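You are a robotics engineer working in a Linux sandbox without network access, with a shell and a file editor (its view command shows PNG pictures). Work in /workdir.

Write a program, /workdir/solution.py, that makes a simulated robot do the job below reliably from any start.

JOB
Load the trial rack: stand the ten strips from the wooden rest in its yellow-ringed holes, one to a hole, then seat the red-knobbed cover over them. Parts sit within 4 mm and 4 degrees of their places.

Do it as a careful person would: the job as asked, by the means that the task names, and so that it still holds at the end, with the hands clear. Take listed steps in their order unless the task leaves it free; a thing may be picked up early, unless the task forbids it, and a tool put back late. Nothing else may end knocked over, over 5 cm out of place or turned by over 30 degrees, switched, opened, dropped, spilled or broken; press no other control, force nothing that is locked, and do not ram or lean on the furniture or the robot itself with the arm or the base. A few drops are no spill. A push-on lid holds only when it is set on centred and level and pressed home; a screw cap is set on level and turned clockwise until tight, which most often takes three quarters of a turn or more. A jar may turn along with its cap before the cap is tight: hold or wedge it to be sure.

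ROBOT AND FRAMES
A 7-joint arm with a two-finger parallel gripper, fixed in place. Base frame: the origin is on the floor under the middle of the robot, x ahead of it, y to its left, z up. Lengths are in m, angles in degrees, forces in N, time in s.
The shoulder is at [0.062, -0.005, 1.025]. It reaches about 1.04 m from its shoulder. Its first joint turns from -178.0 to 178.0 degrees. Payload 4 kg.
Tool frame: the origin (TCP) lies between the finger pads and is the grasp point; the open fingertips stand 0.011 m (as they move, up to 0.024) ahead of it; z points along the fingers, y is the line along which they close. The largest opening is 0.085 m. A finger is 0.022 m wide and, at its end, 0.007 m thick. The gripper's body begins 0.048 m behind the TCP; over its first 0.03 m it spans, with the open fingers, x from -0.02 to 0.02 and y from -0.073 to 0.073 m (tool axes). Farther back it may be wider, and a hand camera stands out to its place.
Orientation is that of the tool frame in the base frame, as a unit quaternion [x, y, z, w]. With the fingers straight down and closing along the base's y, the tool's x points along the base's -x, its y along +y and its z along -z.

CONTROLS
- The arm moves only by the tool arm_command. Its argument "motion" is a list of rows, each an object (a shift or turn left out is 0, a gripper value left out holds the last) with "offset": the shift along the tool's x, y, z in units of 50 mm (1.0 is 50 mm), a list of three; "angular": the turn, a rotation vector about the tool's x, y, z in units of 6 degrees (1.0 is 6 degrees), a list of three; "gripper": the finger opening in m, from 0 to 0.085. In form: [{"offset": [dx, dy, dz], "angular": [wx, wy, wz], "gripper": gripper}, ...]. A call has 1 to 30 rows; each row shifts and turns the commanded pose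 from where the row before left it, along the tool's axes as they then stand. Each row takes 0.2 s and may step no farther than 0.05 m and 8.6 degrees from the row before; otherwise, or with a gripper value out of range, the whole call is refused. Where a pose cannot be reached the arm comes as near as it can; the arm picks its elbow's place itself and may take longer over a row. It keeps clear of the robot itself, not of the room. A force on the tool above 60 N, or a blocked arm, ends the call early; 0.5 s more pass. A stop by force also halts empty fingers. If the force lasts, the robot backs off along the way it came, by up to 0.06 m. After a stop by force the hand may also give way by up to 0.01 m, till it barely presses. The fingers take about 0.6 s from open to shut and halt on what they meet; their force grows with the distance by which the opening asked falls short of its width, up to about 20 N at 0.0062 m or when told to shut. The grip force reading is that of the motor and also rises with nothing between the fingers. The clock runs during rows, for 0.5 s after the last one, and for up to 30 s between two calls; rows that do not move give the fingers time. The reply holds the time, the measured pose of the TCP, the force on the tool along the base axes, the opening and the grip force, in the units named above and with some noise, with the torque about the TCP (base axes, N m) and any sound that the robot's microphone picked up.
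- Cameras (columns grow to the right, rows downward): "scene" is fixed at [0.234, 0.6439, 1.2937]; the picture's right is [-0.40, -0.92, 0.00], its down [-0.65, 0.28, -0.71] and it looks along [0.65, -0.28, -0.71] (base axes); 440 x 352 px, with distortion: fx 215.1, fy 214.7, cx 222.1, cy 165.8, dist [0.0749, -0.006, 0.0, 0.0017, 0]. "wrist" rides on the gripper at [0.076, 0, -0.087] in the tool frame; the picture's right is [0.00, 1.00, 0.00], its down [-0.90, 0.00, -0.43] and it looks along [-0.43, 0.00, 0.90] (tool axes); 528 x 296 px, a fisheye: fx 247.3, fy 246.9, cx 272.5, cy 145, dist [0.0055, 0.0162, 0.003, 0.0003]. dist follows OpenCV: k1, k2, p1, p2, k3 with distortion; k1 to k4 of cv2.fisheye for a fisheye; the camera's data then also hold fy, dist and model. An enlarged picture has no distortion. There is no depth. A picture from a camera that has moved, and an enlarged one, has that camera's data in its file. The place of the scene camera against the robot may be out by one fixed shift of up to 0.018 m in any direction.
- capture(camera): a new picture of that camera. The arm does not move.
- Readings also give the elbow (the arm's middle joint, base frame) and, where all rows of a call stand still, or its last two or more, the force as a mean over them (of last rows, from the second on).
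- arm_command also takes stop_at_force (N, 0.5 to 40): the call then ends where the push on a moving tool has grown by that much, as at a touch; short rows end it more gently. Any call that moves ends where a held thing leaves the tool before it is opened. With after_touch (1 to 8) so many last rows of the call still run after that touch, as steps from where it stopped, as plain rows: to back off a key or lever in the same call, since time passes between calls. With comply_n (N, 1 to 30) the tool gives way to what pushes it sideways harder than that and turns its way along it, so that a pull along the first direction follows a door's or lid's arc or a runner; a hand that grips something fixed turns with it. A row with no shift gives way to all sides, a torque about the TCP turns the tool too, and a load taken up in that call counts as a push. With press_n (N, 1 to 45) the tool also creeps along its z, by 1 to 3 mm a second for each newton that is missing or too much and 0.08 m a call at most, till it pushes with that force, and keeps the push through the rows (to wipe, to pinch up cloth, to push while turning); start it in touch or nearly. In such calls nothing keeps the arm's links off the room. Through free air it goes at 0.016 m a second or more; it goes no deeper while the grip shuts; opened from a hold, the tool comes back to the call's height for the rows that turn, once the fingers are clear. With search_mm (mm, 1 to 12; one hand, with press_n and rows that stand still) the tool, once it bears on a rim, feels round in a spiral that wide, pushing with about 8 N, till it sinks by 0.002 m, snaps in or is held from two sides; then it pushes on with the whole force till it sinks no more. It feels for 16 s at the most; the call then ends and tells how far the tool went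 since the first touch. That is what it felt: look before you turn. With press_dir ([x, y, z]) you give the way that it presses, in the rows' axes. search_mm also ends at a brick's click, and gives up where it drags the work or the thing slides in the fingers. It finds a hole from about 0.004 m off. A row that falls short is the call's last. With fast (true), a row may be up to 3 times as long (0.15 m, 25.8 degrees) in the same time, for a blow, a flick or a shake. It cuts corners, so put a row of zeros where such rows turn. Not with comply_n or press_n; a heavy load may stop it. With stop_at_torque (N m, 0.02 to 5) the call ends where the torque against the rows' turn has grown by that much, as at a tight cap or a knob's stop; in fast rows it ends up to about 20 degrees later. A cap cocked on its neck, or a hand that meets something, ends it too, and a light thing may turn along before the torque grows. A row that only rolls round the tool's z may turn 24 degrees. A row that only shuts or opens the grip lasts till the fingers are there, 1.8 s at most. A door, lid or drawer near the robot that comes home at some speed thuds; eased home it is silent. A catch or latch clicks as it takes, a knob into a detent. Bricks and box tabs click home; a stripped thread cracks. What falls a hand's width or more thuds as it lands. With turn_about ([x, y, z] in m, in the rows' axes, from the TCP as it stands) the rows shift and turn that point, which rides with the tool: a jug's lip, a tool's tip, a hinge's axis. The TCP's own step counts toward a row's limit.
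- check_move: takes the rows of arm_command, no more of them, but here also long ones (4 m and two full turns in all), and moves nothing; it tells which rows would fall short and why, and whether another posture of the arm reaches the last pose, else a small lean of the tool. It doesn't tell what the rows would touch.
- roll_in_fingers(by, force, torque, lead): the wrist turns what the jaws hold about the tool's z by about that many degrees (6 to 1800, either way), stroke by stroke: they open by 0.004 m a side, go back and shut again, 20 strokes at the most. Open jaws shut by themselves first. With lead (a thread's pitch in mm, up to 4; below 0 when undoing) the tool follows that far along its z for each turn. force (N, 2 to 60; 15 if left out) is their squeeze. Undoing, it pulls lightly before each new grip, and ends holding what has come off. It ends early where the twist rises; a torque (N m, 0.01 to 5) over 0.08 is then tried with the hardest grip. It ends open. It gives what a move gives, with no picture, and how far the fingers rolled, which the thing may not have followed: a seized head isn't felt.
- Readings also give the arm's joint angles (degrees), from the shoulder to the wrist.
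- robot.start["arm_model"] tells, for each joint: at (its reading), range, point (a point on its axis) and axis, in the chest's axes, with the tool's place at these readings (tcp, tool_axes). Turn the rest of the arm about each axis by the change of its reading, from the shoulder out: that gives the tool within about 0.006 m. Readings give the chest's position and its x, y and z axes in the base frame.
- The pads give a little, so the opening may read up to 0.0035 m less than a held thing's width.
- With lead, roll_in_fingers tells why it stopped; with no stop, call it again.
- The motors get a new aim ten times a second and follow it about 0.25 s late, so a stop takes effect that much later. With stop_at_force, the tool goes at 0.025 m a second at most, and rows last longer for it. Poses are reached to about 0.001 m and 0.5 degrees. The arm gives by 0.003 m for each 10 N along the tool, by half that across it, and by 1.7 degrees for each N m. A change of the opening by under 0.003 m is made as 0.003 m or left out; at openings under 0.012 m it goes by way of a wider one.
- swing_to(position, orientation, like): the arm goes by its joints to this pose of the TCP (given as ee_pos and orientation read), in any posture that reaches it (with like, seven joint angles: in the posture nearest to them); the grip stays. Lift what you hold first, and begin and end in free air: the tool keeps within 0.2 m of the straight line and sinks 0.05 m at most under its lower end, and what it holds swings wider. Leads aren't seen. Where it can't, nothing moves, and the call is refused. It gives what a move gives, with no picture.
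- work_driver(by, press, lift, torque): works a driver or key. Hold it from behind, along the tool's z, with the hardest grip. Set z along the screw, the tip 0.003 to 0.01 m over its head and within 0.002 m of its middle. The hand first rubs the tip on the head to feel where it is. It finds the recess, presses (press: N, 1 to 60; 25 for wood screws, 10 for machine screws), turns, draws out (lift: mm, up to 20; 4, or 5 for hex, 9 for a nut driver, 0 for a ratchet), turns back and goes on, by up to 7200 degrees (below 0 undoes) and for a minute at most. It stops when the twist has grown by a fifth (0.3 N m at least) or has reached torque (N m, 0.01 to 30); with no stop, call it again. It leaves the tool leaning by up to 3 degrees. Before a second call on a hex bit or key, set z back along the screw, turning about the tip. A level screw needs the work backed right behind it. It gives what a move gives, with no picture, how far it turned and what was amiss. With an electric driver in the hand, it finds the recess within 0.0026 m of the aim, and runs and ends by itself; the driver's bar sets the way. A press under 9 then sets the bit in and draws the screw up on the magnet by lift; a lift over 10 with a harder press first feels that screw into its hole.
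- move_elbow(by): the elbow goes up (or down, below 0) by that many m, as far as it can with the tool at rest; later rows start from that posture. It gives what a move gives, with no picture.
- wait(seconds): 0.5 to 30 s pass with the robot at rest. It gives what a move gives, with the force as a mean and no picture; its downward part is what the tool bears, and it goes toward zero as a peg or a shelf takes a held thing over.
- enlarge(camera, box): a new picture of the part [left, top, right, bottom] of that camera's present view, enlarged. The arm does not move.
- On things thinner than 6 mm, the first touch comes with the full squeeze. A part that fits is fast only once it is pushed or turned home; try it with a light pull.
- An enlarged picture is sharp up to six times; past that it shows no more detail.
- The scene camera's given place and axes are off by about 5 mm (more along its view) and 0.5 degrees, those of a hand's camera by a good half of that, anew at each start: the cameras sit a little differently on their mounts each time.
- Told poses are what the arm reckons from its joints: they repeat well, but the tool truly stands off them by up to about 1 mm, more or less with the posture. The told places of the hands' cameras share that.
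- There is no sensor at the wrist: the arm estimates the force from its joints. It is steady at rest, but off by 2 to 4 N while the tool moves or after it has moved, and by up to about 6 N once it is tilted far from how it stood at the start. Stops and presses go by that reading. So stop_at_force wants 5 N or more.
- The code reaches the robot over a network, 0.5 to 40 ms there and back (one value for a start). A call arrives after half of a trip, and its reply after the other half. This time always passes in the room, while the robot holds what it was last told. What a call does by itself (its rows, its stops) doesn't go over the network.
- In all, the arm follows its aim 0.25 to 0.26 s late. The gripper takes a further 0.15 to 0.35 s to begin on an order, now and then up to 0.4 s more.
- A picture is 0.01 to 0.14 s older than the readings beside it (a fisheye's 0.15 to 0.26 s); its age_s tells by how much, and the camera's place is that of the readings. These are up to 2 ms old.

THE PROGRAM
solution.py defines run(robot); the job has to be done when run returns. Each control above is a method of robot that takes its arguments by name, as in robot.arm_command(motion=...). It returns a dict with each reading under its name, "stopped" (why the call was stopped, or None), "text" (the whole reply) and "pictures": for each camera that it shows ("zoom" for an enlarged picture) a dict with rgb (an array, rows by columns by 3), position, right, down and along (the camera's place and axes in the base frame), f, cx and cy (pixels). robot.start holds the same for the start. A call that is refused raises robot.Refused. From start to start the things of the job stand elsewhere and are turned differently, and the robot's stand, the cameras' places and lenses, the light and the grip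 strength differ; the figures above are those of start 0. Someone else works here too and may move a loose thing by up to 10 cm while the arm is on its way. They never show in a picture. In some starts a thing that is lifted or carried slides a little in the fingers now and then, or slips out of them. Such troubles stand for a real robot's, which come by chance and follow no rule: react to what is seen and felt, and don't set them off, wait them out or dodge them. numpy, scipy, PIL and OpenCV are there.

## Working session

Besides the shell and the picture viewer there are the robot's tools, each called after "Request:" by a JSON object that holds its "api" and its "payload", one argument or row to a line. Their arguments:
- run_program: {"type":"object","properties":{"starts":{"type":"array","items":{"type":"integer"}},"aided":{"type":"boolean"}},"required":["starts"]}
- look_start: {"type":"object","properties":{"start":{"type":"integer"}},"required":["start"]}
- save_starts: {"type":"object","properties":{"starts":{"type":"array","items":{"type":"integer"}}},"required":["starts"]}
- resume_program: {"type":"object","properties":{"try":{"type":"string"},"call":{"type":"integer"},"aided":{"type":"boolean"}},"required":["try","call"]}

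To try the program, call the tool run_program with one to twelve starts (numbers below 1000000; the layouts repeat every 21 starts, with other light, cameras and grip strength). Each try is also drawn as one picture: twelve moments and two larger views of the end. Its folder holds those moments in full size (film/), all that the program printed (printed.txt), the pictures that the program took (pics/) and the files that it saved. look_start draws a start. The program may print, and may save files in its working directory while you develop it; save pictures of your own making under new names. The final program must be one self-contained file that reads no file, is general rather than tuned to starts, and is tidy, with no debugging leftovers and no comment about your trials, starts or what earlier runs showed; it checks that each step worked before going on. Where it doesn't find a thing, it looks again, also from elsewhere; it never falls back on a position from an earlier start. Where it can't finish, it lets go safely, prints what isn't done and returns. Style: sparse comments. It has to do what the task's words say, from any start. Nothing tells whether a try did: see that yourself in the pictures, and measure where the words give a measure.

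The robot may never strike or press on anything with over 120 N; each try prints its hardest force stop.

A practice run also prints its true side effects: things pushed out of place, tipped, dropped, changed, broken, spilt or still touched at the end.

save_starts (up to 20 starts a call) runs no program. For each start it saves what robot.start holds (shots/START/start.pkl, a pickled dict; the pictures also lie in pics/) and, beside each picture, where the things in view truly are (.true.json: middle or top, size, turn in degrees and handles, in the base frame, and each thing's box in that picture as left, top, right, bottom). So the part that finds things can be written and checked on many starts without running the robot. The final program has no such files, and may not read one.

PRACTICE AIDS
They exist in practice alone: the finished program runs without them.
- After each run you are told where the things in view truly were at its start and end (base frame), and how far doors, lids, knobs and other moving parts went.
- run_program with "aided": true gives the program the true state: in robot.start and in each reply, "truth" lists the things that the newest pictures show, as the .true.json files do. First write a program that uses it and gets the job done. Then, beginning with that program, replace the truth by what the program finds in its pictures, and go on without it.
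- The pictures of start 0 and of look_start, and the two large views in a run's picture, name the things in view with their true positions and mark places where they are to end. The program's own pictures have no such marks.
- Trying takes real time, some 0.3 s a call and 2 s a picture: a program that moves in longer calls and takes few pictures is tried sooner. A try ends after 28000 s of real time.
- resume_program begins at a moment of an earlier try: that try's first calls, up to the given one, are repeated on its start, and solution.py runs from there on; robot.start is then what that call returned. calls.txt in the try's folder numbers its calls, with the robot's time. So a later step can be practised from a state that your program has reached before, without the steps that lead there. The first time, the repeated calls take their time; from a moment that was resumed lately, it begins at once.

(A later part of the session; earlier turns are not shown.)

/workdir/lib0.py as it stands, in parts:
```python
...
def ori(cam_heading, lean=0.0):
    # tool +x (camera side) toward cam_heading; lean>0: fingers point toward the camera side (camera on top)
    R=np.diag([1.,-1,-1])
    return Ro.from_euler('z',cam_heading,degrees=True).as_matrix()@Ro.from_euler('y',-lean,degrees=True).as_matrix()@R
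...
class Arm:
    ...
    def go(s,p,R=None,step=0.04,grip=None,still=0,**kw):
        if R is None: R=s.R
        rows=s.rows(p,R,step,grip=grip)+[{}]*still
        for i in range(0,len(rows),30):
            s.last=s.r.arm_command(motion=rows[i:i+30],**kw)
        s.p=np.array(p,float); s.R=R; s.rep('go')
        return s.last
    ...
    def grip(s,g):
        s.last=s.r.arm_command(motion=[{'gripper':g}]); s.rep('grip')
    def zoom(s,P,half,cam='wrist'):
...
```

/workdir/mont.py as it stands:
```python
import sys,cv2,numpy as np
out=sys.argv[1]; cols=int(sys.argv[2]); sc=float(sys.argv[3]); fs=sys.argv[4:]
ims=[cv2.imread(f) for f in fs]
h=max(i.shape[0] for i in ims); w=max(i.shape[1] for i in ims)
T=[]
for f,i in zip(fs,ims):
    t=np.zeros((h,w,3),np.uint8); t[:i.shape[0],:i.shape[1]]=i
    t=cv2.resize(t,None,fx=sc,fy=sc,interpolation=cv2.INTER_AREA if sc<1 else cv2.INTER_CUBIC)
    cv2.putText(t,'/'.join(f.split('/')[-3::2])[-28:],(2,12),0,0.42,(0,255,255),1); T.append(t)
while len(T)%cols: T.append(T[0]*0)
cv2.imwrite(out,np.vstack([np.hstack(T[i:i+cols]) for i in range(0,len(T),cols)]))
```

View /workdir/m1.png

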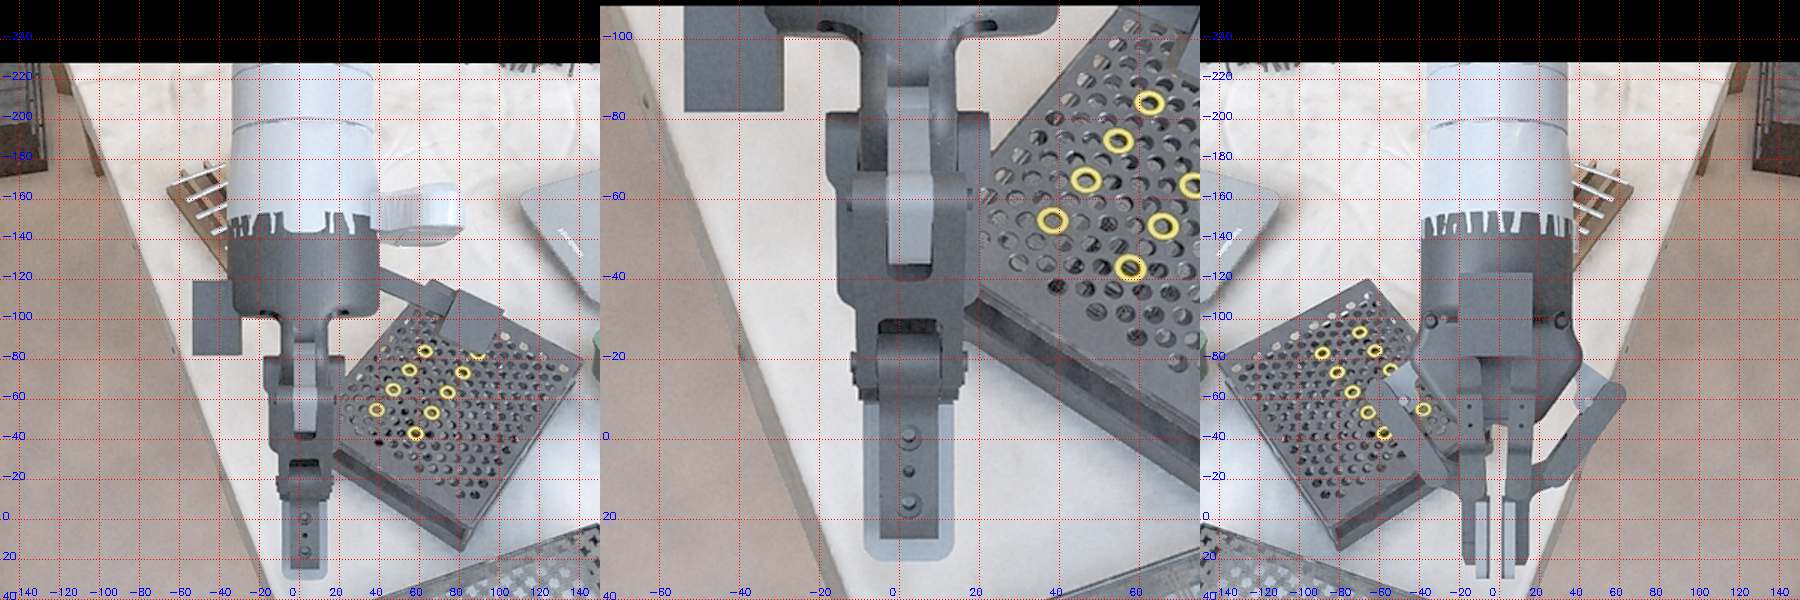

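```bash
cd /workdir; cat > kin.py <<'E'
import numpy as np
from scipy.spatial.transform import Rotation as Rot
def attitude(heading, lean=0.0):
    return Rot.from_euler('ZY',[heading,-lean],degrees=True).as_matrix()@np.diag([1.,-1,-1])
class Kinematics:
    def __init__(self, start):
        m = start['arm_model']
        axes, origin = np.array(start['chest axes']).T, np.array(start['chest position'])
        self.q0 = np.radians(m['at'])
        self.lo, self.hi = np.radians(m['range']).T
        self.point = np.array(m['point']) @ axes.T + origin
        self.axis = np.array(m['axis']) @ axes.T
        self.axis /= np.linalg.norm(self.axis, axis=1, keepdims=True)
        self.tcp = axes @ m['tcp'] + origin
        self.tool = Rot.from_matrix(axes @ np.array(m['tool_axes']).T).as_matrix()
    def forward(self, q):
        n = len(q)
        R, t = np.tile(np.eye(3), (n, 1, 1)), np.zeros((n, 3))
        points, axes = np.empty((n, 7, 3)), np.empty((n, 7, 3))
        for j in range(7):
            points[:, j], axes[:, j] = R @ self.point[j] + t, R @ self.axis[j]
            R = R @ Rot.from_rotvec(np.outer(q[:, j] - self.q0[j], self.axis[j])).as_matrix()
            t = points[:, j] - R @ self.point[j]
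        return R @ self.tcp + t, R @ self.tool, points, axes
    def solve(self, p, R, q, rounds=40, relax=True):
        q = q.copy()
        for k in range(rounds):
            pos, rot, points, axes = self.forward(q)
            err = np.hstack([p - pos, 0.3 * Rot.from_matrix(R @ rot.transpose(0, 2, 1)).as_rotvec()])
            J = np.concatenate([np.cross(axes, pos[:, None] - points), 0.3 * axes], 2).transpose(0, 2, 1)
            inv = J.transpose(0, 2, 1) @ np.linalg.inv(J @ J.transpose(0, 2, 1) + 2e-4 * np.eye(6))
            dq = (inv @ err[..., None])[..., 0]
            if relax and k < rounds - 8:
                pull = np.exp((self.lo - q) / 0.25) - np.exp((q - self.hi) / 0.25)
                pull[:, 2] -= 0.3 * q[:, 2]
                dq += pull - (inv @ J @ pull[..., None])[..., 0]
            dq *= np.minimum(1, 0.4 / (np.abs(dq).max(1, keepdims=True) + 1e-9))
            q = np.clip(q + dq, self.lo, self.hi)
        margin = np.degrees(np.minimum(q - self.lo, self.hi - q)).min(1)
        return q, np.where(np.linalg.norm(err, axis=1) < 0.002, margin, -1e3*np.linalg.norm(err, axis=1))
    def seeds(self,p,R):
        w=p-0.31*R[:,:,2]-self.point[1]
        az=np.arctan2(w[:,1],w[:,0]); n=len(p)
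        q=np.zeros((n,7)); q[:,0]=az
        l1,l2=0.4208,0.3143
        d=np.clip(np.linalg.norm(w,axis=1),0.25,0.73)
        q[:,3]=np.arccos((d*d-l1*l1-l2*l2)/(2*l1*l2))
        q[:,1]=np.arccos(w[:,2]/np.linalg.norm(w,axis=1))-np.arccos((d*d+l1*l1-l2*l2)/(2*l1*d))
        return q
E
cat > t4.py <<'E'
import pickle,json,time
from kin import *
np.set_printoptions(precision=1,suppress=True,linewidth=200)
def truth(i):
    T={}
    for c in ['scene','wrist']:
        for th in json.load(open(f'shots/{i}/pics/000_{c}.true.json'))['things']:
            T.setdefault(th['name'],{})[tuple(th['centre'])]=th['yaw']
    return T
def best(K,P,R):
    P=np.array(P);R=np.array(R);res=[]
    for j5,j6,j7 in [(0,60,0),(0,-40,0),(0,60,120),(0,60,-120)]:
        q=K.seeds(P,R); q[:,4:]=np.radians([j5,j6,j7])
        res.append(K.solve(P,R,q))
    m=np.array([r[1] for r in res]); k=m.argmax(0)
    return np.degrees([res[a][0][i] for i,a in enumerate(k)]),m.max(0)
if __name__=='__main__':
  for i in range(21):
    s=pickle.load(open(f'shots/{i}/start.pkl','rb')); K=Kinematics(s); T=truth(i)
    if 'test strip' not in T: continue
    S=sorted(T['test strip'].items(),key=lambda x:np.hypot(x[0][0]-.06,x[0][1]))
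    line=f'{i:2d} n={len(S)}'
    for c,yaw in (S[0],S[-1]):
        P=[];R=[]
        for e in (0,180):
            h=yaw+e; d=np.array([np.cos(np.radians(h)),np.sin(np.radians(h)),0])
            for mu in (30,35,40,45,50):
                r=attitude(h,mu); R.append(r); P.append(np.array(c)-d*0.026-[0,0,.006]-r@[-0.011,0,0.024])
        q,m=best(K,P,R); line+=f' r={np.hypot(c[0]-.06,c[1]):.3f} {np.round(m).astype(int)}'
    print(line)
    c,yaw=list(T['trial rack'].items())[0]
    P=[];R=[]; az=np.degrees(np.arctan2(c[1],c[0]-.06))
    for h in range(-180,1,20):
        r=attitude(az+h,-45); R.append(r); P.append(np.array(c)+[0.03,0,0.06])
    q,m=best(K,P,R); print('      rack',round(np.hypot(c[0]-.06,c[1]),3),np.round(m).astype(int),q[3])
E
time python3 t4.py
```

```text
 1 n=10 r=0.598 [  33   28   24   20   16  -95 -139 -185 -223 -260] r=0.706 [  55   50   45   40   36 -311 -329 -348 -370 -392]
      rack 0.642 [  39   45   55   61   40  -52 -245 -336 -349 -317] [-10.2  57.   -1.7  72.7 -55.1  55.6 -65.8]
 2 n=7 r=0.580 [  29   24   20   16   13  -60 -106 -150 -195 -233] r=0.685 [  51   45   40   36   32 -280 -301 -320 -340 -363]
      rack 0.514 [  16   20   30   45   51   35   17  -31 -123 -135] [-12.8  46.2  -2.  100.5 -63.6  49.9 -45.3]
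 3 n=8 r=0.603 [  33   28   24   20   17 -103 -146 -195 -236 -265] r=0.710 [  56   50   45   41   36 -314 -331 -351 -373 -397]
      rack 0.652 [  41   47   57   60   38 -116 -283 -366 -371 -333] [ -2.4  58.1  -1.7  69.9 -54.1  56.6 -67.4]
 4 n=3 r=0.575 [  31   26   23   19   16  -44  -96 -141 -183 -218] r=0.705 [  58   53   48   44   40 -317 -339 -360 -380 -400]
      rack 0.701 [  49   57   69   54   15 -293 -435 -496 -471 -412] [  4.4  63.9  -0.6  56.  -51.5  61.2 -75.3]
 5 n=8 r=0.536 [  26   23   20   16   14   14    0  -71 -105 -141] r=0.675 [  54   50   46   42   39 -253 -279 -301 -320 -338]
      rack 0.635 [  38   43   54   62   40  -14 -222 -315 -333 -304] [ -5.6  56.3  -1.8  74.4 -55.4  55.3 -64.6]
 6 n=10 r=0.537 [  27   23   20   16   14   14   -2  -71 -106 -143] r=0.676 [  55   50   46   43   39 -255 -281 -302 -322 -339]
      rack 0.688 [  47   54   66   58   25 -253 -396 -466 -448 -394] [ -3.1  62.3  -1.6  59.8 -51.5  59.4 -73.6]
 7 n=10 r=0.532 [  30   27   24   22   20   21   11  -14  -79 -122] r=0.684 [  65   61   58   56   54 -257 -276 -297 -312 -327]
      rack 0.634 [  37   40   50   65   44   19 -172 -280 -312 -292] [-65.9  54.4  -1.7  79.2 -58.3  52.2 -62.8]
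 8 n=8 r=0.589 [  31   26   22   18   15  -79 -125 -168 -211 -248] r=0.700 [  54   48   43   39   35 -301 -319 -337 -357 -379]
      rack 0.672 [  44   51   62   59   34 -197 -341 -421 -414 -366] [ -4.8  60.4  -1.7  64.5 -52.7  58.  -70.9]
 9 n=10 r=0.476 [  11    6    2  -24  -58   19   12    3  -93 -141] r=0.586 [  31   26   22   18   15  -81 -109 -149 -188 -229]
      rack 0.606 [  33   38   48   63   44   20 -125 -236 -268 -255] [ -4.   53.6  -1.8  81.2 -57.4  53.8 -59.9]
10 n=7 r=0.590 [  32   27   23   19   16  -88 -116 -157 -199 -237] r=0.723 [  63   58   53   49   46 -305 -319 -336 -356 -379]
      rack 0.67 [  43   51   61   59   35 -191 -337 -417 -411 -365] [-11.1  60.1  -1.6  65.1 -53.   57.6 -70.7]
11 n=7 r=0.570 [  27   23   18   14   11  -49  -88 -128 -174 -217] r=0.690 [  53   47   43   38   35 -270 -286 -303 -322 -344]
      rack 0.608 [  34   38   48   63   44   20 -134 -245 -275 -261] [ -8.6  53.8  -1.8  80.8 -57.4  53.7 -60.3]
12 n=6 r=0.460 [   8    3  -16  -58  -90   18   15    7  -18 -146] r=0.564 [  26   22   18   14   10  -39  -84 -118 -160 -203]
      rack 0.52 [  17   21   31   46   51   34   16  -69 -124 -138] [-11.5  46.6  -2.   99.4 -63.2  50.2 -46.2]
13 n=9 r=0.540 [  22   17   13    9    6    4  -63  -94 -133 -173] r=0.653 [  44   39   34   30   26 -225 -259 -284 -306 -327]
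      rack 0.632 [  38   43   53   62   41    4 -213 -308 -328 -301] [ -8.4  56.   -1.8  75.2 -55.7  55.  -64.2]
14 n=2 r=0.596 [  33   29   25   21   17 -100 -146 -188 -226 -259] r=0.692 [  52   46   41   37   33 -281 -300 -318 -339 -364]
      rack 0.729 [  59   63   67   44 -106 -376 -526 -570 -531 -459] [ -1.6  68.2  -1.2  45.8 -48.7  64.  -81.2]
15 n=7 r=0.549 [  24   19   15   11    8  -12  -65 -106 -147 -188] r=0.663 [  47   41   37   32   28 -244 -275 -299 -319 -340]
      rack 0.661 [  42   48   59   60   36 -151 -301 -384 -384 -343] [  6.6  59.   -1.7  67.8 -53.4  57.5 -68.5]
16 n=9 r=0.538 [  29   26   23   20   18   16    4  -64  -94 -129] r=0.682 [  58   53   50   46   44 -259 -283 -303 -321 -337]
      rack 0.629 [  38   42   52   62   41   10 -203 -301 -323 -297] [-14.6  55.7  -1.8  76.  -56.1  54.6 -63.8]
17 n=3 r=0.569 [  27   22   18   14   11  -43  -90 -134 -176 -218] r=0.577 [  30   26   22   18   15  -55 -106 -151 -192 -227]
      rack 0.629 [  37   42   52   62   41    9 -199 -295 -316 -291] [  5.1  55.8  -1.8  75.8 -55.6  55.3 -63.4]
18 n=10 r=0.441 [  8   4   0 -41 -62  21  20  17   9   0] r=0.575 [  33   28   24   22   19  -35  -86 -130 -170 -207]
      rack 0.596 [  31   35   45   61   45   23  -90 -207 -247 -239] [ -8.9  52.5  -1.8  83.7 -58.3  53.1 -58.2]
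19 n=6 r=0.477 [  11    6    1  -27  -61   19   12    3 -109 -140] r=0.595 [  33   29   25   21   18 -100 -125 -163 -201 -239]
      rack 0.652 [  40   47   57   60   38 -115 -278 -362 -368 -330] [  0.8  58.1  -1.7  69.9 -54.1  56.7 -67.3]
20 n=7 r=0.500 [  14   10    6    2  -16   16    6  -69 -115 -139] r=0.604 [  34   29   25   21   17 -103 -149 -193 -235 -265]
      rack 0.548 [  22   26   36   51   49   30    9  -97 -157 -167] [ -4.7  48.7  -1.9  93.8 -61.2  51.3 -50.6]
real	0m2.953s
user	0m2.930s
sys	0m0.108s
```

```bash
cd /workdir; cat > t5.py <<'E'
import json,glob,cv2,numpy as np
from scipy.spatial.transform import Rotation as Ro
from scipy.optimize import least_squares
np.set_printoptions(precision=4,suppress=True,linewidth=200)
def load(f):
    c={k:np.array(v) for k,v in json.load(open(f[:-3]+'json')).items()}; c['rgb']=cv2.imread(f)[...,::-1]; return c
V=[]
for n in (13,15,22,24):
    c=load(f'runs/005_start12/pics/{n:03d}_zoom.png'); im=c['rgb'].astype('f')
    y=np.minimum(im[...,0],im[...,1])-im[...,2]
    m=(y>0.5*np.percentile(y[y>40],80))&(im[...,1]>0.75*im[...,0])
    cs,h=cv2.findContours(m.astype('u1'),cv2.RETR_CCOMP,cv2.CHAIN_APPROX_NONE)
    pts=[]
    for k,cc in enumerate(cs):
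        if h[0,k,3]<0 and h[0,k,2]>=0 and len(cc)>30:
            e=cv2.fitEllipse(cc); e2=cv2.fitEllipse(cs[h[0,k,2]]); pts.append([*e[0],max(e[1])+1,max(e2[1])-1])
    pts=np.array(pts); pts=pts[np.argsort(pts[:,1])]; pts=np.vstack([p[np.argsort(p[:,0])] for p in (pts[:5],pts[5:])])
    print(n,pts[:,2:].mean(0)); V.append((c,pts[:,:2]))
def res(x):
    a=x[3]; G=np.array([[(i-2)*x[4],r*x[5],0] for r in (1,0) for i in range(5)])
    P=Ro.from_euler('z',a).apply(G)+x[:3]; out=[]
    for c,p in V:
        R=np.column_stack([c['right'],c['down'],c['along']]); q=((P-c['position'])@R-x[6:9])@Ro.from_rotvec(x[9:12]).as_matrix()
        out.append((q[:,:2]/q[:,2:]*c['f']+[c['cx'],c['cy']]-p).ravel())
    return np.r_[np.concatenate(out),x[6:9]/0.003*0.2,x[9:12]/0.005*0.2]
r=least_squares(res,[0.564,0.127,0.8,np.radians(-76),0.026,0.04]+[0]*6,x_scale=0.001)
print(r.x,np.degrees(r.x[3]),np.sqrt(np.mean(r.fun**2)))
E
python3 t5.py
```

```text
13 [27.3555 17.4897]
15 [24.575  15.4291]
22 [19.8261 12.1593]
24 [33.7582 22.4696]
[ 0.5666  0.1247  0.8015 -1.3226  0.0258  0.039   0.0008 -0.0031 -0.0067 -0.0002 -0.0028 -0.0023] -75.78122013101009 0.11689396388190855
```

```bash
cd /workdir; cat lib0.py kin.py > solution.py; cat >> solution.py <<'E'
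def best(K,P,R):
    P=np.array(P);R=np.array(R);res=[]
    for j5,j6,j7 in [(0,60,0),(0,-40,0)]:
        q=K.seeds(P,R); q[:,4:]=np.radians([j5,j6,j7])
        res.append(K.solve(P,R,q))
    m=np.array([r[1] for r in res]); k=m.argmax(0)
    return np.degrees([res[a][0][i] for i,a in enumerate(k)]),m.max(0)
def run(robot):
    a=Arm(robot); K=Kinematics(robot.start)
    def swing(p,R):
        q,m=best(K,[p],[R]); print('plan',np.round(q[0]),m)
        a.swing(p,R,like=list(map(float,q[0])))
    def look(t,R,dist):
        swing(np.array(t)-R@np.array([-0.43,0,0.903])*dist-R@np.array([0.0768,0,-0.087]),R)
    swing(np.array([0.5,0.12,1.09]),ori(12,30))
    r=robot.capture(camera='wrist')
    T=r['truth']
    rack=[t for t in T if t['name']=='trial rack'][0]
    strips=[t for t in T if t['name']=='test strip']
    print(len(strips))
    Rr=Ro.from_euler('z',rack['yaw'],degrees=True).as_matrix(); c=np.array(rack['centre'])+[0,0,0.025]
    holes=[c+Rr@[0.00325+(i-2)*0.026,r*0.0393,0] for r in (1,0) for i in range(5)]
    mid=np.mean(holes,0)
    for h,l in [(12,25),(12,45),(70,10),(-60,10),(-100,-30)]:
        look(mid,ori(h,l),0.24); a.go(a.p,still=1); a.zoom(mid,90)
    rest=np.mean([t['centre'] for t in strips],0)
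    a.go(a.p+[0,0,0.05])
    look(rest,ori(strips[0]['yaw'],25),0.24); a.go(a.p,still=1); a.zoom(rest,110)
    hd=-100; fw=-np.array([np.cos(np.radians(hd)),np.sin(np.radians(hd)),0])
    holes.sort(key=lambda p:-p@fw)
    for k,(s,hole) in enumerate(zip(strips,holes)):
        if k not in (0,1,5,6,9): continue
        mu={0:45,1:45,5:45,6:35,9:45}[k]
        R=ori(s['yaw'],mu); d=np.array([np.cos(np.radians(s['yaw'])),np.sin(np.radians(s['yaw'])),0])
        sc=np.array(s['centre']); p=sc-d*(0.032-0.004)-[0,0,0.006]-R@[-0.011,0,0.024]
        swing(p+[0,0,0.03],R); a.grip(0.014)
        a.zoom(sc,65)
        a.go(p,step=0.01,stop_at_force=8); a.grip(0.0)
        a.zoom(sc,65)
        tip=R.T@(sc+d*0.032-p); ax=R.T@d
        a.go(p+[0,0,0.1],step=0.03)
        a.zoom(a.p+R@(tip-0.03*ax),55)
        R=ori(hd,-(90-mu))
        p=hole-R@tip
        swing(p+[0,0,0.04],R)
        a.go(p+[0,0,0.008],still=2)
        a.zoom(hole+[0,0,0.02],65)
        a.go(p-[0,0,0.008],step=0.005,stop_at_force=6)
        a.zoom(hole+[0,0,0.01],65)
        low=(p+R@[0.011,0,0.024])[2]-0.8025
        print('depth',low)
        a.go(p-[0,0,low],step=0.005,stop_at_force=6)
        r=a.zoom(hole+[0,0,0.01],65)
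        print('held',[t for t in r['truth'] if t['name']=='test strip' and t['tilt']>20], hole)
        a.grip(0.012)
        a.go(a.p+[0,0,0.04],step=0.01,still=2)
        r=a.zoom(hole+[0,0,0.01],65)
        print('placed',[t for t in r['truth'] if t['name']=='test strip' and t['tilt']>20], hole)
        a.go(a.p+[0,0,0.06])
    a.grip(0.085)
    look(mid,ori(12,25),0.2); a.go(a.p,still=1); a.zoom(mid,90)
E
```

```text
(no output)
```

Request:
{"api": "run_program", "payload": {
  "starts": [1],
  "aided": true
}}

```text
start 1: the simulator could not run this start; take another
```

```bash
cd /workdir; ls runs; ls -R runs/007* 2>/dev/null | head -30; cut -c1-250 runs/007*/printed.txt 2>/dev/null | tail -30
```

```text
002_start1
004_start2
005_start12
006_start13
007_start1
runs/007_start1:
pics
printed.txt
solution.py

runs/007_start1/pics:
000_scene.json
000_scene.png
000_wrist.json
000_wrist.png
003_wrist.json
003_wrist.png
006_zoom.json
006_zoom.png
010_zoom.json
010_zoom.png
014_zoom.json
014_zoom.png
018_zoom.json
018_zoom.png
021_zoom.json
021_zoom.png
027_zoom.json
027_zoom.png
031_zoom.json
031_zoom.png
034_zoom.json
034_zoom.png
036_zoom.json
036_zoom.png
wrist_force: [1.5, 0.3, 0.1]
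ft_torque: [0.11, 0.13, 0.01]
finger_gap: 0.0124
gripper_force: 0.1
joint angles: [-11.9, 44.6, -4.2, 97.2, 2.9, 3.2, 1.8]
elbow: [0.348, -0.0659, 1.325]
joints allow a turn about the tool's z of: [250.0, -240.0]
chest position: [-0.0, 0.0, 1.0247]
chest axes: [[1.0, 0.0, 0.0], [0.0, 1.0, 0.0], [0.0, 0.0, 1.0]]
stopped in row 2: the force on the tool changed by as much as was asked; the commanded pose now lies on the row's line, as far along as the tool got
grip [ 0.7211 -0.0932  0.8261] err [-1.3  0.  -0.3] [-0.01 -0.11 -0.  ] None 116.3 [-12.0, 44.5, -4.2, 97.4, 2.9, 3.0, 1.8] F [2.6, 0.5, -0.1] gap 0.0 18.3
zoom 271 157 65 949.6 270.4 212.9 (528, 528, 3) 1.0000419184056393
go [ 0.7204 -0.0931  0.899 ] err [-0.9  0.3  0.2] [-0.12 -0.36 -0.04] None 117.4 [-12.4, 37.2, -5.0, 94.3, 2.6, 13.7, 1.8] F [2.1, 1.0, 1.4] gap 0.0 18.8
zoom 271 147 55 1146.5 271.1 253.9 (528, 528, 3) 1.0000166509392834
plan [-19.  57.  -4.  66. -53.  75. -60.] [41.9964]
swing [0.6933 0.0691 0.9048] err [ 0.1  0.4 -0.4] [-0.12  0.03 -0.43] None 122.0 [-19.4, 57.3, -4.9, 65.9, -52.9, 74.8, -59.8] F [1.4, 4.2, 1.1] gap 0.0 18.6
go [0.6933 0.0691 0.8728] err [-0.1  0.1 -0.4] [0.22 0.15 0.03] None 123.1 [-19.5, 59.8, -5.1, 67.0, -53.5, 72.4, -57.2] F [4.5, 2.1, 1.4] gap 0.0 18.6
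zoom 271 115 65 932.4 270.2 389.0 (528, 528, 3) 1.0001053377551363
go [0.6933 0.0691 0.8568] err [ 0.1  0.  -0.5] [0.22 0.15 0.03] None 124.4 [-19.6, 61.3, -5.2, 67.0, -53.7, 71.5, -55.9] F [1.1, 1.9, 1.9] gap 0.0 18.7
zoom 271 125 65 942.7 270.3 347.8 (528, 528, 3) 0.9999891722256543
depth 0.039478655025642295
go [0.6933 0.0691 0.8253] err [ 0.3 -0.1 -0.6] [0.22 0.15 0.03] None 126.4 [-19.7, 64.3, -5.4, 66.9, -54.1, 69.7, -53.5] F [1.3, 1.8, 1.1] gap 0.0 18.9
zoom 271 182 65 925.8 270.2 109.9 (528, 528, 3) 1.0000395813389984
held [{'name': 'test strip', 'centre': [0.825, -0.208, 0.77], 'size': [0.064, 0.005, 0.002], 'yaw': 12.0, 'tilt': 71, 'foot_top_z': [0.767, 0.773]}] [0.6967 0.0887 0.8   ]
grip [0.6933 0.0691 0.8253] err [ 0.3 -0.1 -0.7] [0.22 0.15 0.03] None 127.3 [-19.7, 64.3, -5.4, 66.9, -54.1, 69.7, -53.5] F [1.4, 1.8, 1.0] gap 0.0121 0.1
go [0.6933 0.0691 0.8653] err [ 0.2  0.  -0.1] [0.22 0.15 0.03] None 129.2 [-19.6, 60.5, -5.3, 67.0, -53.5, 71.9, -56.7] F [2.9, 2.0, 0.0] gap 0.0121 0.0
zoom 271 111 65 929.1 270.2 405.4 (528, 528, 3) 1.000038333566152
placed [{'name': 'test strip', 'centre': [0.825, -0.208, 0.77], 'size': [0.064, 0.005, 0.002], 'yaw': 12.0, 'tilt': 71, 'foot_top_z': [0.767, 0.773]}] [0.6967 0.0887 0.8   ]
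go [0.6933 0.0691 0.9253] err [-0.4 -0.1  0.4] [0.3  0.3  0.17] None 130.2 [-19.4, 55.3, -4.9, 65.7, -52.6, 75.6, -62.1] F [1.4, 2.4, 3.0] gap 0.0121 0.1
plan [-21.  45.  -5. 106.  11. -16.  -3.] [39.4663]
```

```bash
cd /workdir; grep -E "^(go|grip|swing|held|placed|stopped|depth|out of|[0-9]+$)" runs/007*/printed.txt | cut -c1-230 | head -75; python3 mont.py m1.png 3 1 runs/007_start1/pics/0{21,27,31,34,36}_zoom.png runs/007_start1/pics/003_wrist.png
```

```text
swing [0.5  0.12 1.09] err [ 0.  -0.2 -0.1] [ 0.03 -0.06 -0.11] None 8.0 [23.7, -0.2, 6.9, 106.3, 3.5, 44.1, -6.6] F [1.0, 1.7, 0.3] gap 0.0853 0.1
10
swing [0.6419 0.1037 0.9287] err [-0.1  0.  -0. ] [-0.15 -0.05 -0.14] None 10.1 [10.0, 29.1, 0.7, 96.6, -2.6, 29.3, 4.6] F [0.9, 1.4, 2.3] gap 0.0853 0.0
go [0.6419 0.1037 0.9287] err [ 0.1  0.  -0. ] [-0.17  0.06 -0.15] None 11.0 [10.0, 29.1, 0.7, 96.7, -2.6, 29.2, 4.6] F [0.6, 1.6, 2.6] gap 0.0853 0.1
swing [0.6006 0.0949 0.9104] err [ 0.2  0.1 -0.3] [-0.12 -0.23  0.04] None 14.0 [6.1, 25.4, -3.1, 125.8, 3.9, -15.9, -0.7] F [3.8, 0.6, 1.4] gap 0.0853 0.2
go [0.6006 0.0949 0.9104] err [ 0.3 -0.  -0.3] [-0.11 -0.33  0.04] None 14.9 [6.1, 25.4, -3.1, 125.8, 3.9, -15.8, -0.7] F [3.8, 0.6, 1.3] gap 0.0853 0.0
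swing [0.6733 0.1134 0.9323] err [ 0.   0.  -0.3] [-0.1  -0.27  0.09] None 20.0 [5.5, 44.8, -1.2, 61.2, -8.4, 69.8, 66.2] F [0.3, 0.9, -0.1] gap 0.0853 0.0
go [0.6733 0.1134 0.9323] err [-0.1  0.  -0.1] [-0.18 -0.17  0.18] None 20.9 [5.5, 44.8, -1.2, 61.2, -8.4, 69.8, 66.2] F [0.3, 0.8, -0.1] gap 0.0853 0.0
swing [0.6738 0.1071 0.9323] err [-0.2 -0.3  0.4] [-0.16  0.04 -0.14] None 28.9 [15.5, 46.1, 2.1, 58.5, 8.6, 73.0, -76.3] F [-1.2, 0.2, -0.4] gap 0.0853 0.0
go [0.6738 0.1071 0.9323] err [-0.2 -0.3  0.3] [-0.1   0.14 -0.13] None 29.8 [15.5, 46.1, 2.1, 58.5, 8.6, 73.0, -76.3] F [-1.1, 0.2, -0.4] gap 0.0853 0.0
swing [0.6569 0.0237 0.8991] err [0.4 0.2 0.3] [-0.05 -0.04  0.1 ] None 32.7 [-13.5, 46.8, -1.3, 70.9, -31.8, 67.4, -73.7] F [2.4, 0.1, 1.6] gap 0.0853 0.0
go [0.6569 0.0237 0.8991] err [0.4 0.2 0.3] [-0.05 -0.04  0.1 ] None 33.6 [-13.5, 46.8, -1.2, 70.9, -31.7, 67.4, -73.7] F [2.3, 0.1, 1.6] gap 0.0853 0.1
go [0.6569 0.0237 0.9491] err [-0.6 -0.5 -0.1] [-0.04  0.16  0.08] None 34.5 [-13.1, 43.7, -0.5, 67.2, -30.9, 73.3, -77.2] F [2.0, -0.5, 1.7] gap 0.0853 0.1
swing [ 0.6692 -0.1141  0.9077] err [-0.1 -0.  -0.1] [0.14 0.2  0.14] None 39.5 [-13.2, 34.0, -1.8, 92.3, -3.3, 28.6, 8.4] F [1.2, 1.3, -0.4] gap 0.0853 0.2
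go [ 0.6692 -0.1141  0.9077] err [-0.1  0.2 -0.1] [0.14 0.2  0.14] None 40.5 [-13.2, 34.0, -1.8, 92.3, -3.3, 28.6, 8.3] F [1.2, 1.4, -0.2] gap 0.0853 0.0
swing [ 0.623  -0.0511  0.8277] err [ 0.1  0.2 -0.1] [-0.03 -0.04  0.07] None 44.2 [-5.7, 39.3, -1.2, 125.9, -3.1, -30.2, 2.2] F [2.3, 3.4, 1.3] gap 0.0853 0.1
grip [ 0.623  -0.0511  0.8277] err [ 0.1  0.2 -0.1] [-0.03 -0.04  0.07] None 45.7 [-5.7, 39.3, -1.2, 125.9, -3.1, -30.2, 2.2] F [2.3, 3.4, 1.1] gap 0.0139 0.0
go [ 0.623  -0.0511  0.7977] err [ 0.2  0.2 -0.1] [-0.03 -0.14  0.06] None 47.4 [-5.8, 44.2, -1.3, 125.9, -2.7, -35.1, 1.9] F [2.3, 3.0, -1.0] gap 0.0139 0.0
grip [ 0.623  -0.0511  0.7977] err [ 0.2  0.2 -0. ] [-0.03 -0.04  0.07] None 48.8 [-5.8, 44.2, -1.3, 126.0, -2.7, -35.2, 1.9] F [2.1, 2.9, -0.9] gap 0.0053 23.5
go [ 0.623  -0.0511  0.8977] err [-0.4 -0.1  0.7] [-0.03 -0.14  0.06] None 50.1 [-5.1, 28.3, -0.4, 123.8, -3.7, -17.0, 2.7] F [1.4, 3.1, -0.8] gap 0.0053 24.1
swing [0.6773 0.1466 0.9092] err [0.3 0.  0.6] [ 0.08  0.01 -0.2 ] None 56.9 [-8.2, 49.4, -2.6, 73.5, -49.1, 64.2, -68.0] F [2.0, 1.7, -1.0] gap 0.0053 24.0
go [0.6773 0.1466 0.8772] err [-0.5  0.1  0.2] [ 0.19  0.11 -0.16] None 58.0 [-8.5, 52.0, -3.2, 74.9, -50.0, 61.5, -64.9] F [2.8, 1.8, 1.2] gap 0.0053 23.3
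go [0.6773 0.1466 0.8612] err [0.4 0.3 1.2] [ 0.08  0.01 -0.2 ] None 59.3 [-8.7, 53.3, -3.5, 75.3, -50.5, 60.3, -63.5] F [1.8, 0.9, 2.7] gap 0.0053 23.5
depth 0.04194365081389595
go [0.6773 0.1466 0.8272] err [ 0.2  2.  33.6] [ 0.22  0.08 -0.08] stopped in row 3: the force on the tool changed by as much as was asked; the commanded pose now lies on the row's line, as far along as the tool got 60.4 [-8.5, 53
gripper_force: 23.8
stopped in row 3: the force on the tool changed by as much as was asked; the commanded pose now lies on the row's line, as far along as the tool got
held [{'name': 'test strip', 'centre': [0.678, 0.151, 0.832], 'size': [0.064, 0.005, 0.002], 'yaw': -100.0, 'tilt': 48, 'foot_top_z': [0.807, 0.856]}] [0.6805 0.165  0.8   ]
grip [0.6775 0.1486 0.8608] err [ 0.2 -2.3  0. ] [0. 0. 0.] None 61.6 [-8.7, 53.5, -3.5, 75.2, -50.5, 60.2, -63.4] F [1.8, 1.5, 2.0] gap 0.0121 0.0
go [0.6775 0.1486 0.9008] err [-0.5 -2.8 -0.4] [0. 0. 0.] None 63.5 [-8.4, 50.1, -2.8, 74.0, -49.3, 63.4, -67.1] F [2.6, 1.7, 0.6] gap 0.0121 0.0
placed [] [0.6805 0.165  0.8   ]
go [0.6775 0.1486 0.9608] err [-0.3 -2.3 -0.2] [-0.25  0.12  0.01] None 64.4 [-7.7, 45.8, -1.7, 70.4, -47.4, 69.0, -73.5] F [2.8, 1.2, -0.8] gap 0.0121 0.1
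swing [ 0.6173 -0.0772  0.8277] err [ 0.1 -0.   0.3] [ 0.19 -0.07  0.14] None 70.2 [-8.2, 39.1, -1.0, 126.3, -2.7, -30.4, 1.5] F [1.9, 1.4, -0.2] gap 0.0124 0.1
grip [ 0.6173 -0.0772  0.8277] err [ 0.2 -0.3  0.1] [ 0.04 -0.07  0.2 ] None 70.9 [-8.2, 39.1, -1.0, 126.3, -2.7, -30.3, 1.5] F [2.1, 1.3, -0.2] gap 0.0124 0.0
go [ 0.6173 -0.0772  0.7977] err [ 0.4 -0.3 26.9] [0.09 0.19 0.11] stopped in row 2: the force on the tool changed by as much as was asked; the commanded pose now lies on the row's line, as far along as the tool got 72.0 [-8.1, 39
gripper_force: 0.1
stopped in row 2: the force on the tool changed by as much as was asked; the commanded pose now lies on the row's line, as far along as the tool got
grip [ 0.6177 -0.0775  0.8246] err [ 0.   0.  -0.1] [0. 0. 0.] None 73.0 [-8.1, 39.8, -0.8, 126.5, -2.9, -31.5, 1.5] F [2.4, 1.2, -0.9] gap 0.0 19.8
go [ 0.6173 -0.0772  0.8977] err [-0.8  0.3  1. ] [-0.15  0.01  0.06] None 74.1 [-7.4, 28.1, 0.0, 124.6, -3.7, -17.9, 2.3] F [3.2, 3.4, 0.8] gap 0.0 20.5
swing [0.6388 0.1384 0.9092] err [ 0.1 -0.1 -0.1] [-0.08  0.11  0.04] None 78.8 [-9.9, 45.4, -3.0, 82.5, -50.3, 62.0, -63.3] F [1.6, 1.7, 0.1] gap 0.0 19.8
go [0.6388 0.1384 0.8772] err [-0.2  0.1  0.2] [-0.14  0.1  -0.11] None 80.0 [-10.3, 48.2, -3.6, 83.8, -51.5, 59.2, -60.0] F [1.2, 1.4, 0.8] gap 0.0 19.7
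go [0.6388 0.1384 0.8612] err [-0.3  0.2  0.1] [-0.19  0.    0.01] None 81.3 [-10.5, 49.7, -3.9, 84.2, -52.1, 57.9, -58.3] F [1.1, 1.7, 1.9] gap 0.0 19.4
depth 0.04194365081389606
go [0.6388 0.1384 0.8272] err [ 0.4 -0.   0.4] [-0.12 -0.08 -0.02] None 83.2 [-10.9, 53.1, -4.7, 84.7, -53.3, 55.2, -54.9] F [0.2, 2.0, 2.9] gap 0.0 19.8
held [] [0.6421 0.1569 0.8   ]
grip [0.6388 0.1384 0.8272] err [ 0.4 -0.   0.4] [-0.12 -0.08 -0.02] None 84.4 [-10.9, 53.1, -4.7, 84.7, -53.4, 55.2, -54.9] F [0.1, 2.1, 2.9] gap 0.0121 0.0
go [0.6388 0.1384 0.8672] err [-0.  -0.2  1.3] [-0.12 -0.08 -0.02] None 86.3 [-10.4, 49.0, -3.8, 84.1, -51.8, 58.4, -59.0] F [1.7, 2.3, 0.9] gap 0.0121 0.0
placed [] [0.6421 0.1569 0.8   ]
go [0.6388 0.1384 0.9272] err [-0.4 -0.2  0.2] [-0.18  0.21 -0.01] None 87.2 [-9.7, 43.8, -2.6, 81.7, -49.6, 63.6, -65.4] F [1.9, 0.8, -0.2] gap 0.0121 0.0
swing [ 0.7213 -0.0632  0.8277] err [0.2 0.2 0.2] [-0.28 -0.04  0.07] None 92.0 [-2.9, 44.8, 1.2, 106.7, -11.8, -16.6, 6.9] F [1.7, 0.8, 0.7] gap 0.0121 0.0
grip [ 0.7213 -0.0632  0.8277] err [0.2 0.2 0.2] [-0.28 -0.04  0.07] None 93.2 [-2.9, 44.8, 1.2, 106.7, -11.7, -16.6, 6.9] F [1.7, 0.9, 0.7] gap 0.0149 0.0
go [ 0.7213 -0.0632  0.7977] err [ 0.5  0.4 27. ] [-0.16  0.21  0.13] stopped in row 2: the force on the tool changed by as much as was asked; the commanded pose now lies on the row's line, as far along as the tool got 94.4 [-3.1,
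gripper_force: 0.1
stopped in row 2: the force on the tool changed by as much as was asked; the commanded pose now lies on the row's line, as far along as the tool got
grip [ 0.7218 -0.0628  0.8247] err [ 0.   0.  -0.1] [0. 0. 0.] None 95.5 [-3.1, 45.3, 0.9, 106.9, -11.5, -17.6, 6.7] F [2.1, 3.1, 1.4] gap 0.0 21.2
go [ 0.7213 -0.0632  0.8977] err [-0.7 -1.1 -0.2] [-0.   -0.15 -0.01] None 96.6 [-0.9, 36.5, 4.4, 105.3, -12.8, -6.8, 7.6] F [2.1, 0.4, -0.3] gap 0.0 21.3
swing [0.6496 0.0875 0.9092] err [ 0.2 -0.   0.4] [ 0.02  0.   -0.35] None 101.1 [-14.5, 47.5, -2.4, 77.8, -48.0, 66.9, -62.2] F [1.1, 2.9, 1.2] gap 0.0 21.2
go [0.6496 0.0875 0.8772] err [-0.2  0.4  0.2] [0.13 0.1  0.13] None 102.2 [-14.7, 50.1, -2.8, 79.3, -49.0, 63.9, -59.4] F [1.9, 2.2, -0.1] gap 0.0 21.4
go [0.6496 0.0875 0.8612] err [0.3 0.1 0.2] [0.13 0.1  0.13] None 103.5 [-14.8, 51.5, -3.1, 79.7, -49.5, 62.6, -58.0] F [2.3, 0.4, 1.6] gap 0.0 20.7
depth 0.04194365081389606
go [0.6496 0.0875 0.8272] err [-0.1  0.3  0.5] [0.13 0.1  0.13] None 105.5 [-15.1, 54.7, -3.6, 80.3, -50.5, 60.0, -54.9] F [2.6, 1.8, 2.7] gap 0.0 21.1
held [{'name': 'test strip', 'centre': [0.772, -0.16, 0.77], 'size': [0.064, 0.005, 0.002], 'yaw': 9.0, 'tilt': 78, 'foot_top_z': [0.768, 0.773]}] [0.6529 0.106  0.8   ]
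grip [0.6496 0.0875 0.8272] err [-0.1  0.3  0.5] [0.13 0.1  0.13] None 106.6 [-15.1, 54.7, -3.6, 80.3, -50.5, 60.0, -54.9] F [2.7, 1.8, 2.7] gap 0.0121 0.1
go [0.6496 0.0875 0.8672] err [ 0.1 -0.1  1. ] [0.13 0.1  0.13] None 108.5 [-14.8, 50.9, -3.0, 79.5, -49.3, 63.2, -58.6] F [1.5, 2.2, 0.3] gap 0.0121 0.1
placed [{'name': 'test strip', 'centre': [0.772, -0.16, 0.77], 'size': [0.064, 0.005, 0.002], 'yaw': 9.0, 'tilt': 78, 'foot_top_z': [0.768, 0.773]}] [0.6529 0.106  0.8   ]
go [0.6496 0.0875 0.9272] err [-0.7 -0.4  1.1] [0.18 0.19 0.01] None 109.4 [-14.2, 45.7, -2.0, 77.3, -47.5, 68.3, -64.4] F [2.3, 1.9, 1.0] gap 0.0121 0.0
swing [ 0.7204 -0.0931  0.829 ] err [0.  0.  0.2] [ 0.07 -0.06  0.19] None 113.5 [-12.0, 44.2, -4.3, 96.9, 2.9, 4.1, 1.8] F [1.4, 2.6, 0.3] gap 0.0124 0.0
grip [ 0.7204 -0.0931  0.829 ] err [ 0.  -0.1  0.2] [-0.07 -0.06  0.26] None 114.2 [-12.0, 44.2, -4.3, 96.9, 2.9, 4.1, 1.8] F [1.4, 2.6, 0.3] gap 0.0124 0.1
go [ 0.7204 -0.0931  0.799 ] err [ 0.7 -0.1 27.1] [0.05 0.3  0.31] stopped in row 2: the force on the tool changed by as much as was asked; the commanded pose now lies on the row's line, as far along as the tool got 115.4 [-11.9, 
gripper_force: 0.1
stopped in row 2: the force on the tool changed by as much as was asked; the commanded pose now lies on the row's line, as far along as the tool got
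grip [ 0.7211 -0.0932  0.8261] err [-1.3  0.  -0.3] [-0.01 -0.11 -0.  ] None 116.3 [-12.0, 44.5, -4.2, 97.4, 2.9, 3.0, 1.8] F [2.6, 0.5, -0.1] gap 0.0 18.3
go [ 0.7204 -0.0931  0.899 ] err [-0.9  0.3  0.2] [-0.12 -0.36 -0.04] None 117.4 [-12.4, 37.2, -5.0, 94.3, 2.6, 13.7, 1.8] F [2.1, 1.0, 1.4] gap 0.0 18.8
swing [0.6933 0.0691 0.9048] err [ 0.1  0.4 -0.4] [-0.12  0.03 -0.43] None 122.0 [-19.4, 57.3, -4.9, 65.9, -52.9, 74.8, -59.8] F [1.4, 4.2, 1.1] gap 0.0 18.6
go [0.6933 0.0691 0.8728] err [-0.1  0.1 -0.4] [0.22 0.15 0.03] None 123.1 [-19.5, 59.8, -5.1, 67.0, -53.5, 72.4, -57.2] F [4.5, 2.1, 1.4] gap 0.0 18.6
```

View /workdir/m1.png

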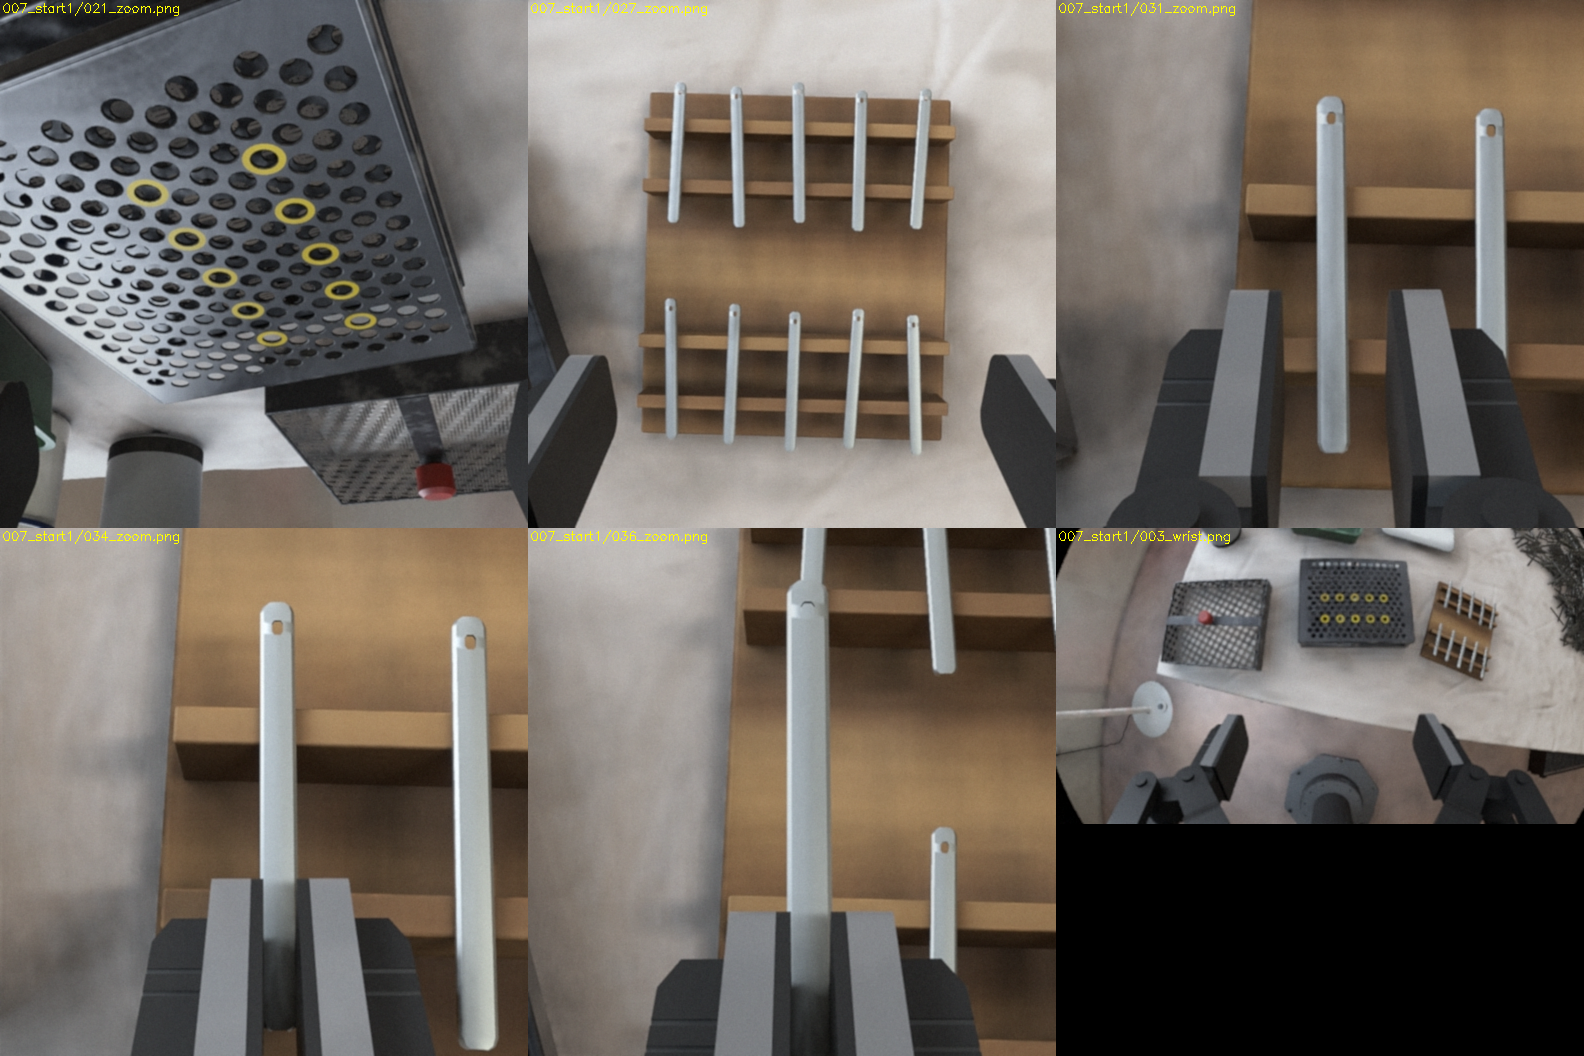

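```bash
cd /workdir; cat >> lib0.py <<'E'
def best(K,P,R):
    P=np.array(P);R=np.array(R);res=[]
    for j5,j6,j7 in [(0,60,0),(0,-40,0)]:
        q=K.seeds(P,R); q[:,4:]=np.radians([j5,j6,j7])
        res.append(K.solve(P,R,q))
    m=np.array([r[1] for r in res]); k=m.argmax(0)
    return np.degrees([res[a][0][i] for i,a in enumerate(k)]),m.max(0)
E
sed -i 's/print(s.last\[.text.\]); s.sync()/s.sync()/; s/z=r\[.pictures.\]\[.zoom.\]; print.*/z=r["pictures"]["zoom"]/' lib0.py
cat lib0.py kin.py > solution.py; cat >> solution.py <<'E'
def run(robot):
    a=Arm(robot); K=Kinematics(robot.start)
    def swing(p,R):
        q,m=best(K,[p],[R])
        a.swing(p,R,like=list(map(float,q[0])))
    def show(r,tag):
        S=[t for t in r['truth'] if t['name']=='test strip']
        S.sort(key=lambda t:np.linalg.norm(np.array(t['centre'])-a.p))
        print(tag,r['clock'],len(S),S[0]['centre'],S[0]['yaw'],S[0]['tilt'],S[0]['foot_top_z'],'others off',[(t['centre'],t['tilt']) for t in S[1:] if t['tilt']>0 or t['centre'][2]!=0.779])
    swing(np.array([0.5,0.12,1.09]),ori(12,30))
    r=robot.capture(camera='wrist')
    strips=[t for t in r['truth'] if t['name']=='test strip']
    for k,(mu,xc,h) in zip((0,2,4,6,8),[(45,4,6),(45,2,9),(35,3,6),(45,6,5),(55,4,9)]):
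        s=strips[k]; print('=====',k,mu,xc,h,s['centre'])
        R=ori(s['yaw'],mu); d=np.array([np.cos(np.radians(s['yaw'])),np.sin(np.radians(s['yaw'])),0])
        sc=np.array(s['centre']); p=sc-d*(0.032-xc/1e3)-[0,0,h/1e3]-R@[-0.011,0,0.024]
        if k==0: swing(p+[0,0,0.1],R); a.grip(0.014)
        a.go(p+[0,0,0.04],R)
        a.go(p,step=0.01); a.grip(0.0)
        show(a.zoom(sc,65),'closed')
        a.go(p+[0,0,0.02],step=0.01)
        show(a.zoom(sc+[0,0,0.02],65),'lifted')
        robot.wait(seconds=5)
        show(a.zoom(sc+[0,0,0.02],65),'waited')
        a.go(p,step=0.005); a.grip(0.014); a.go(p+[0,0,0.04],step=0.02)
        show(a.zoom(sc,65),'back')
E
```

```text
(no output)
```

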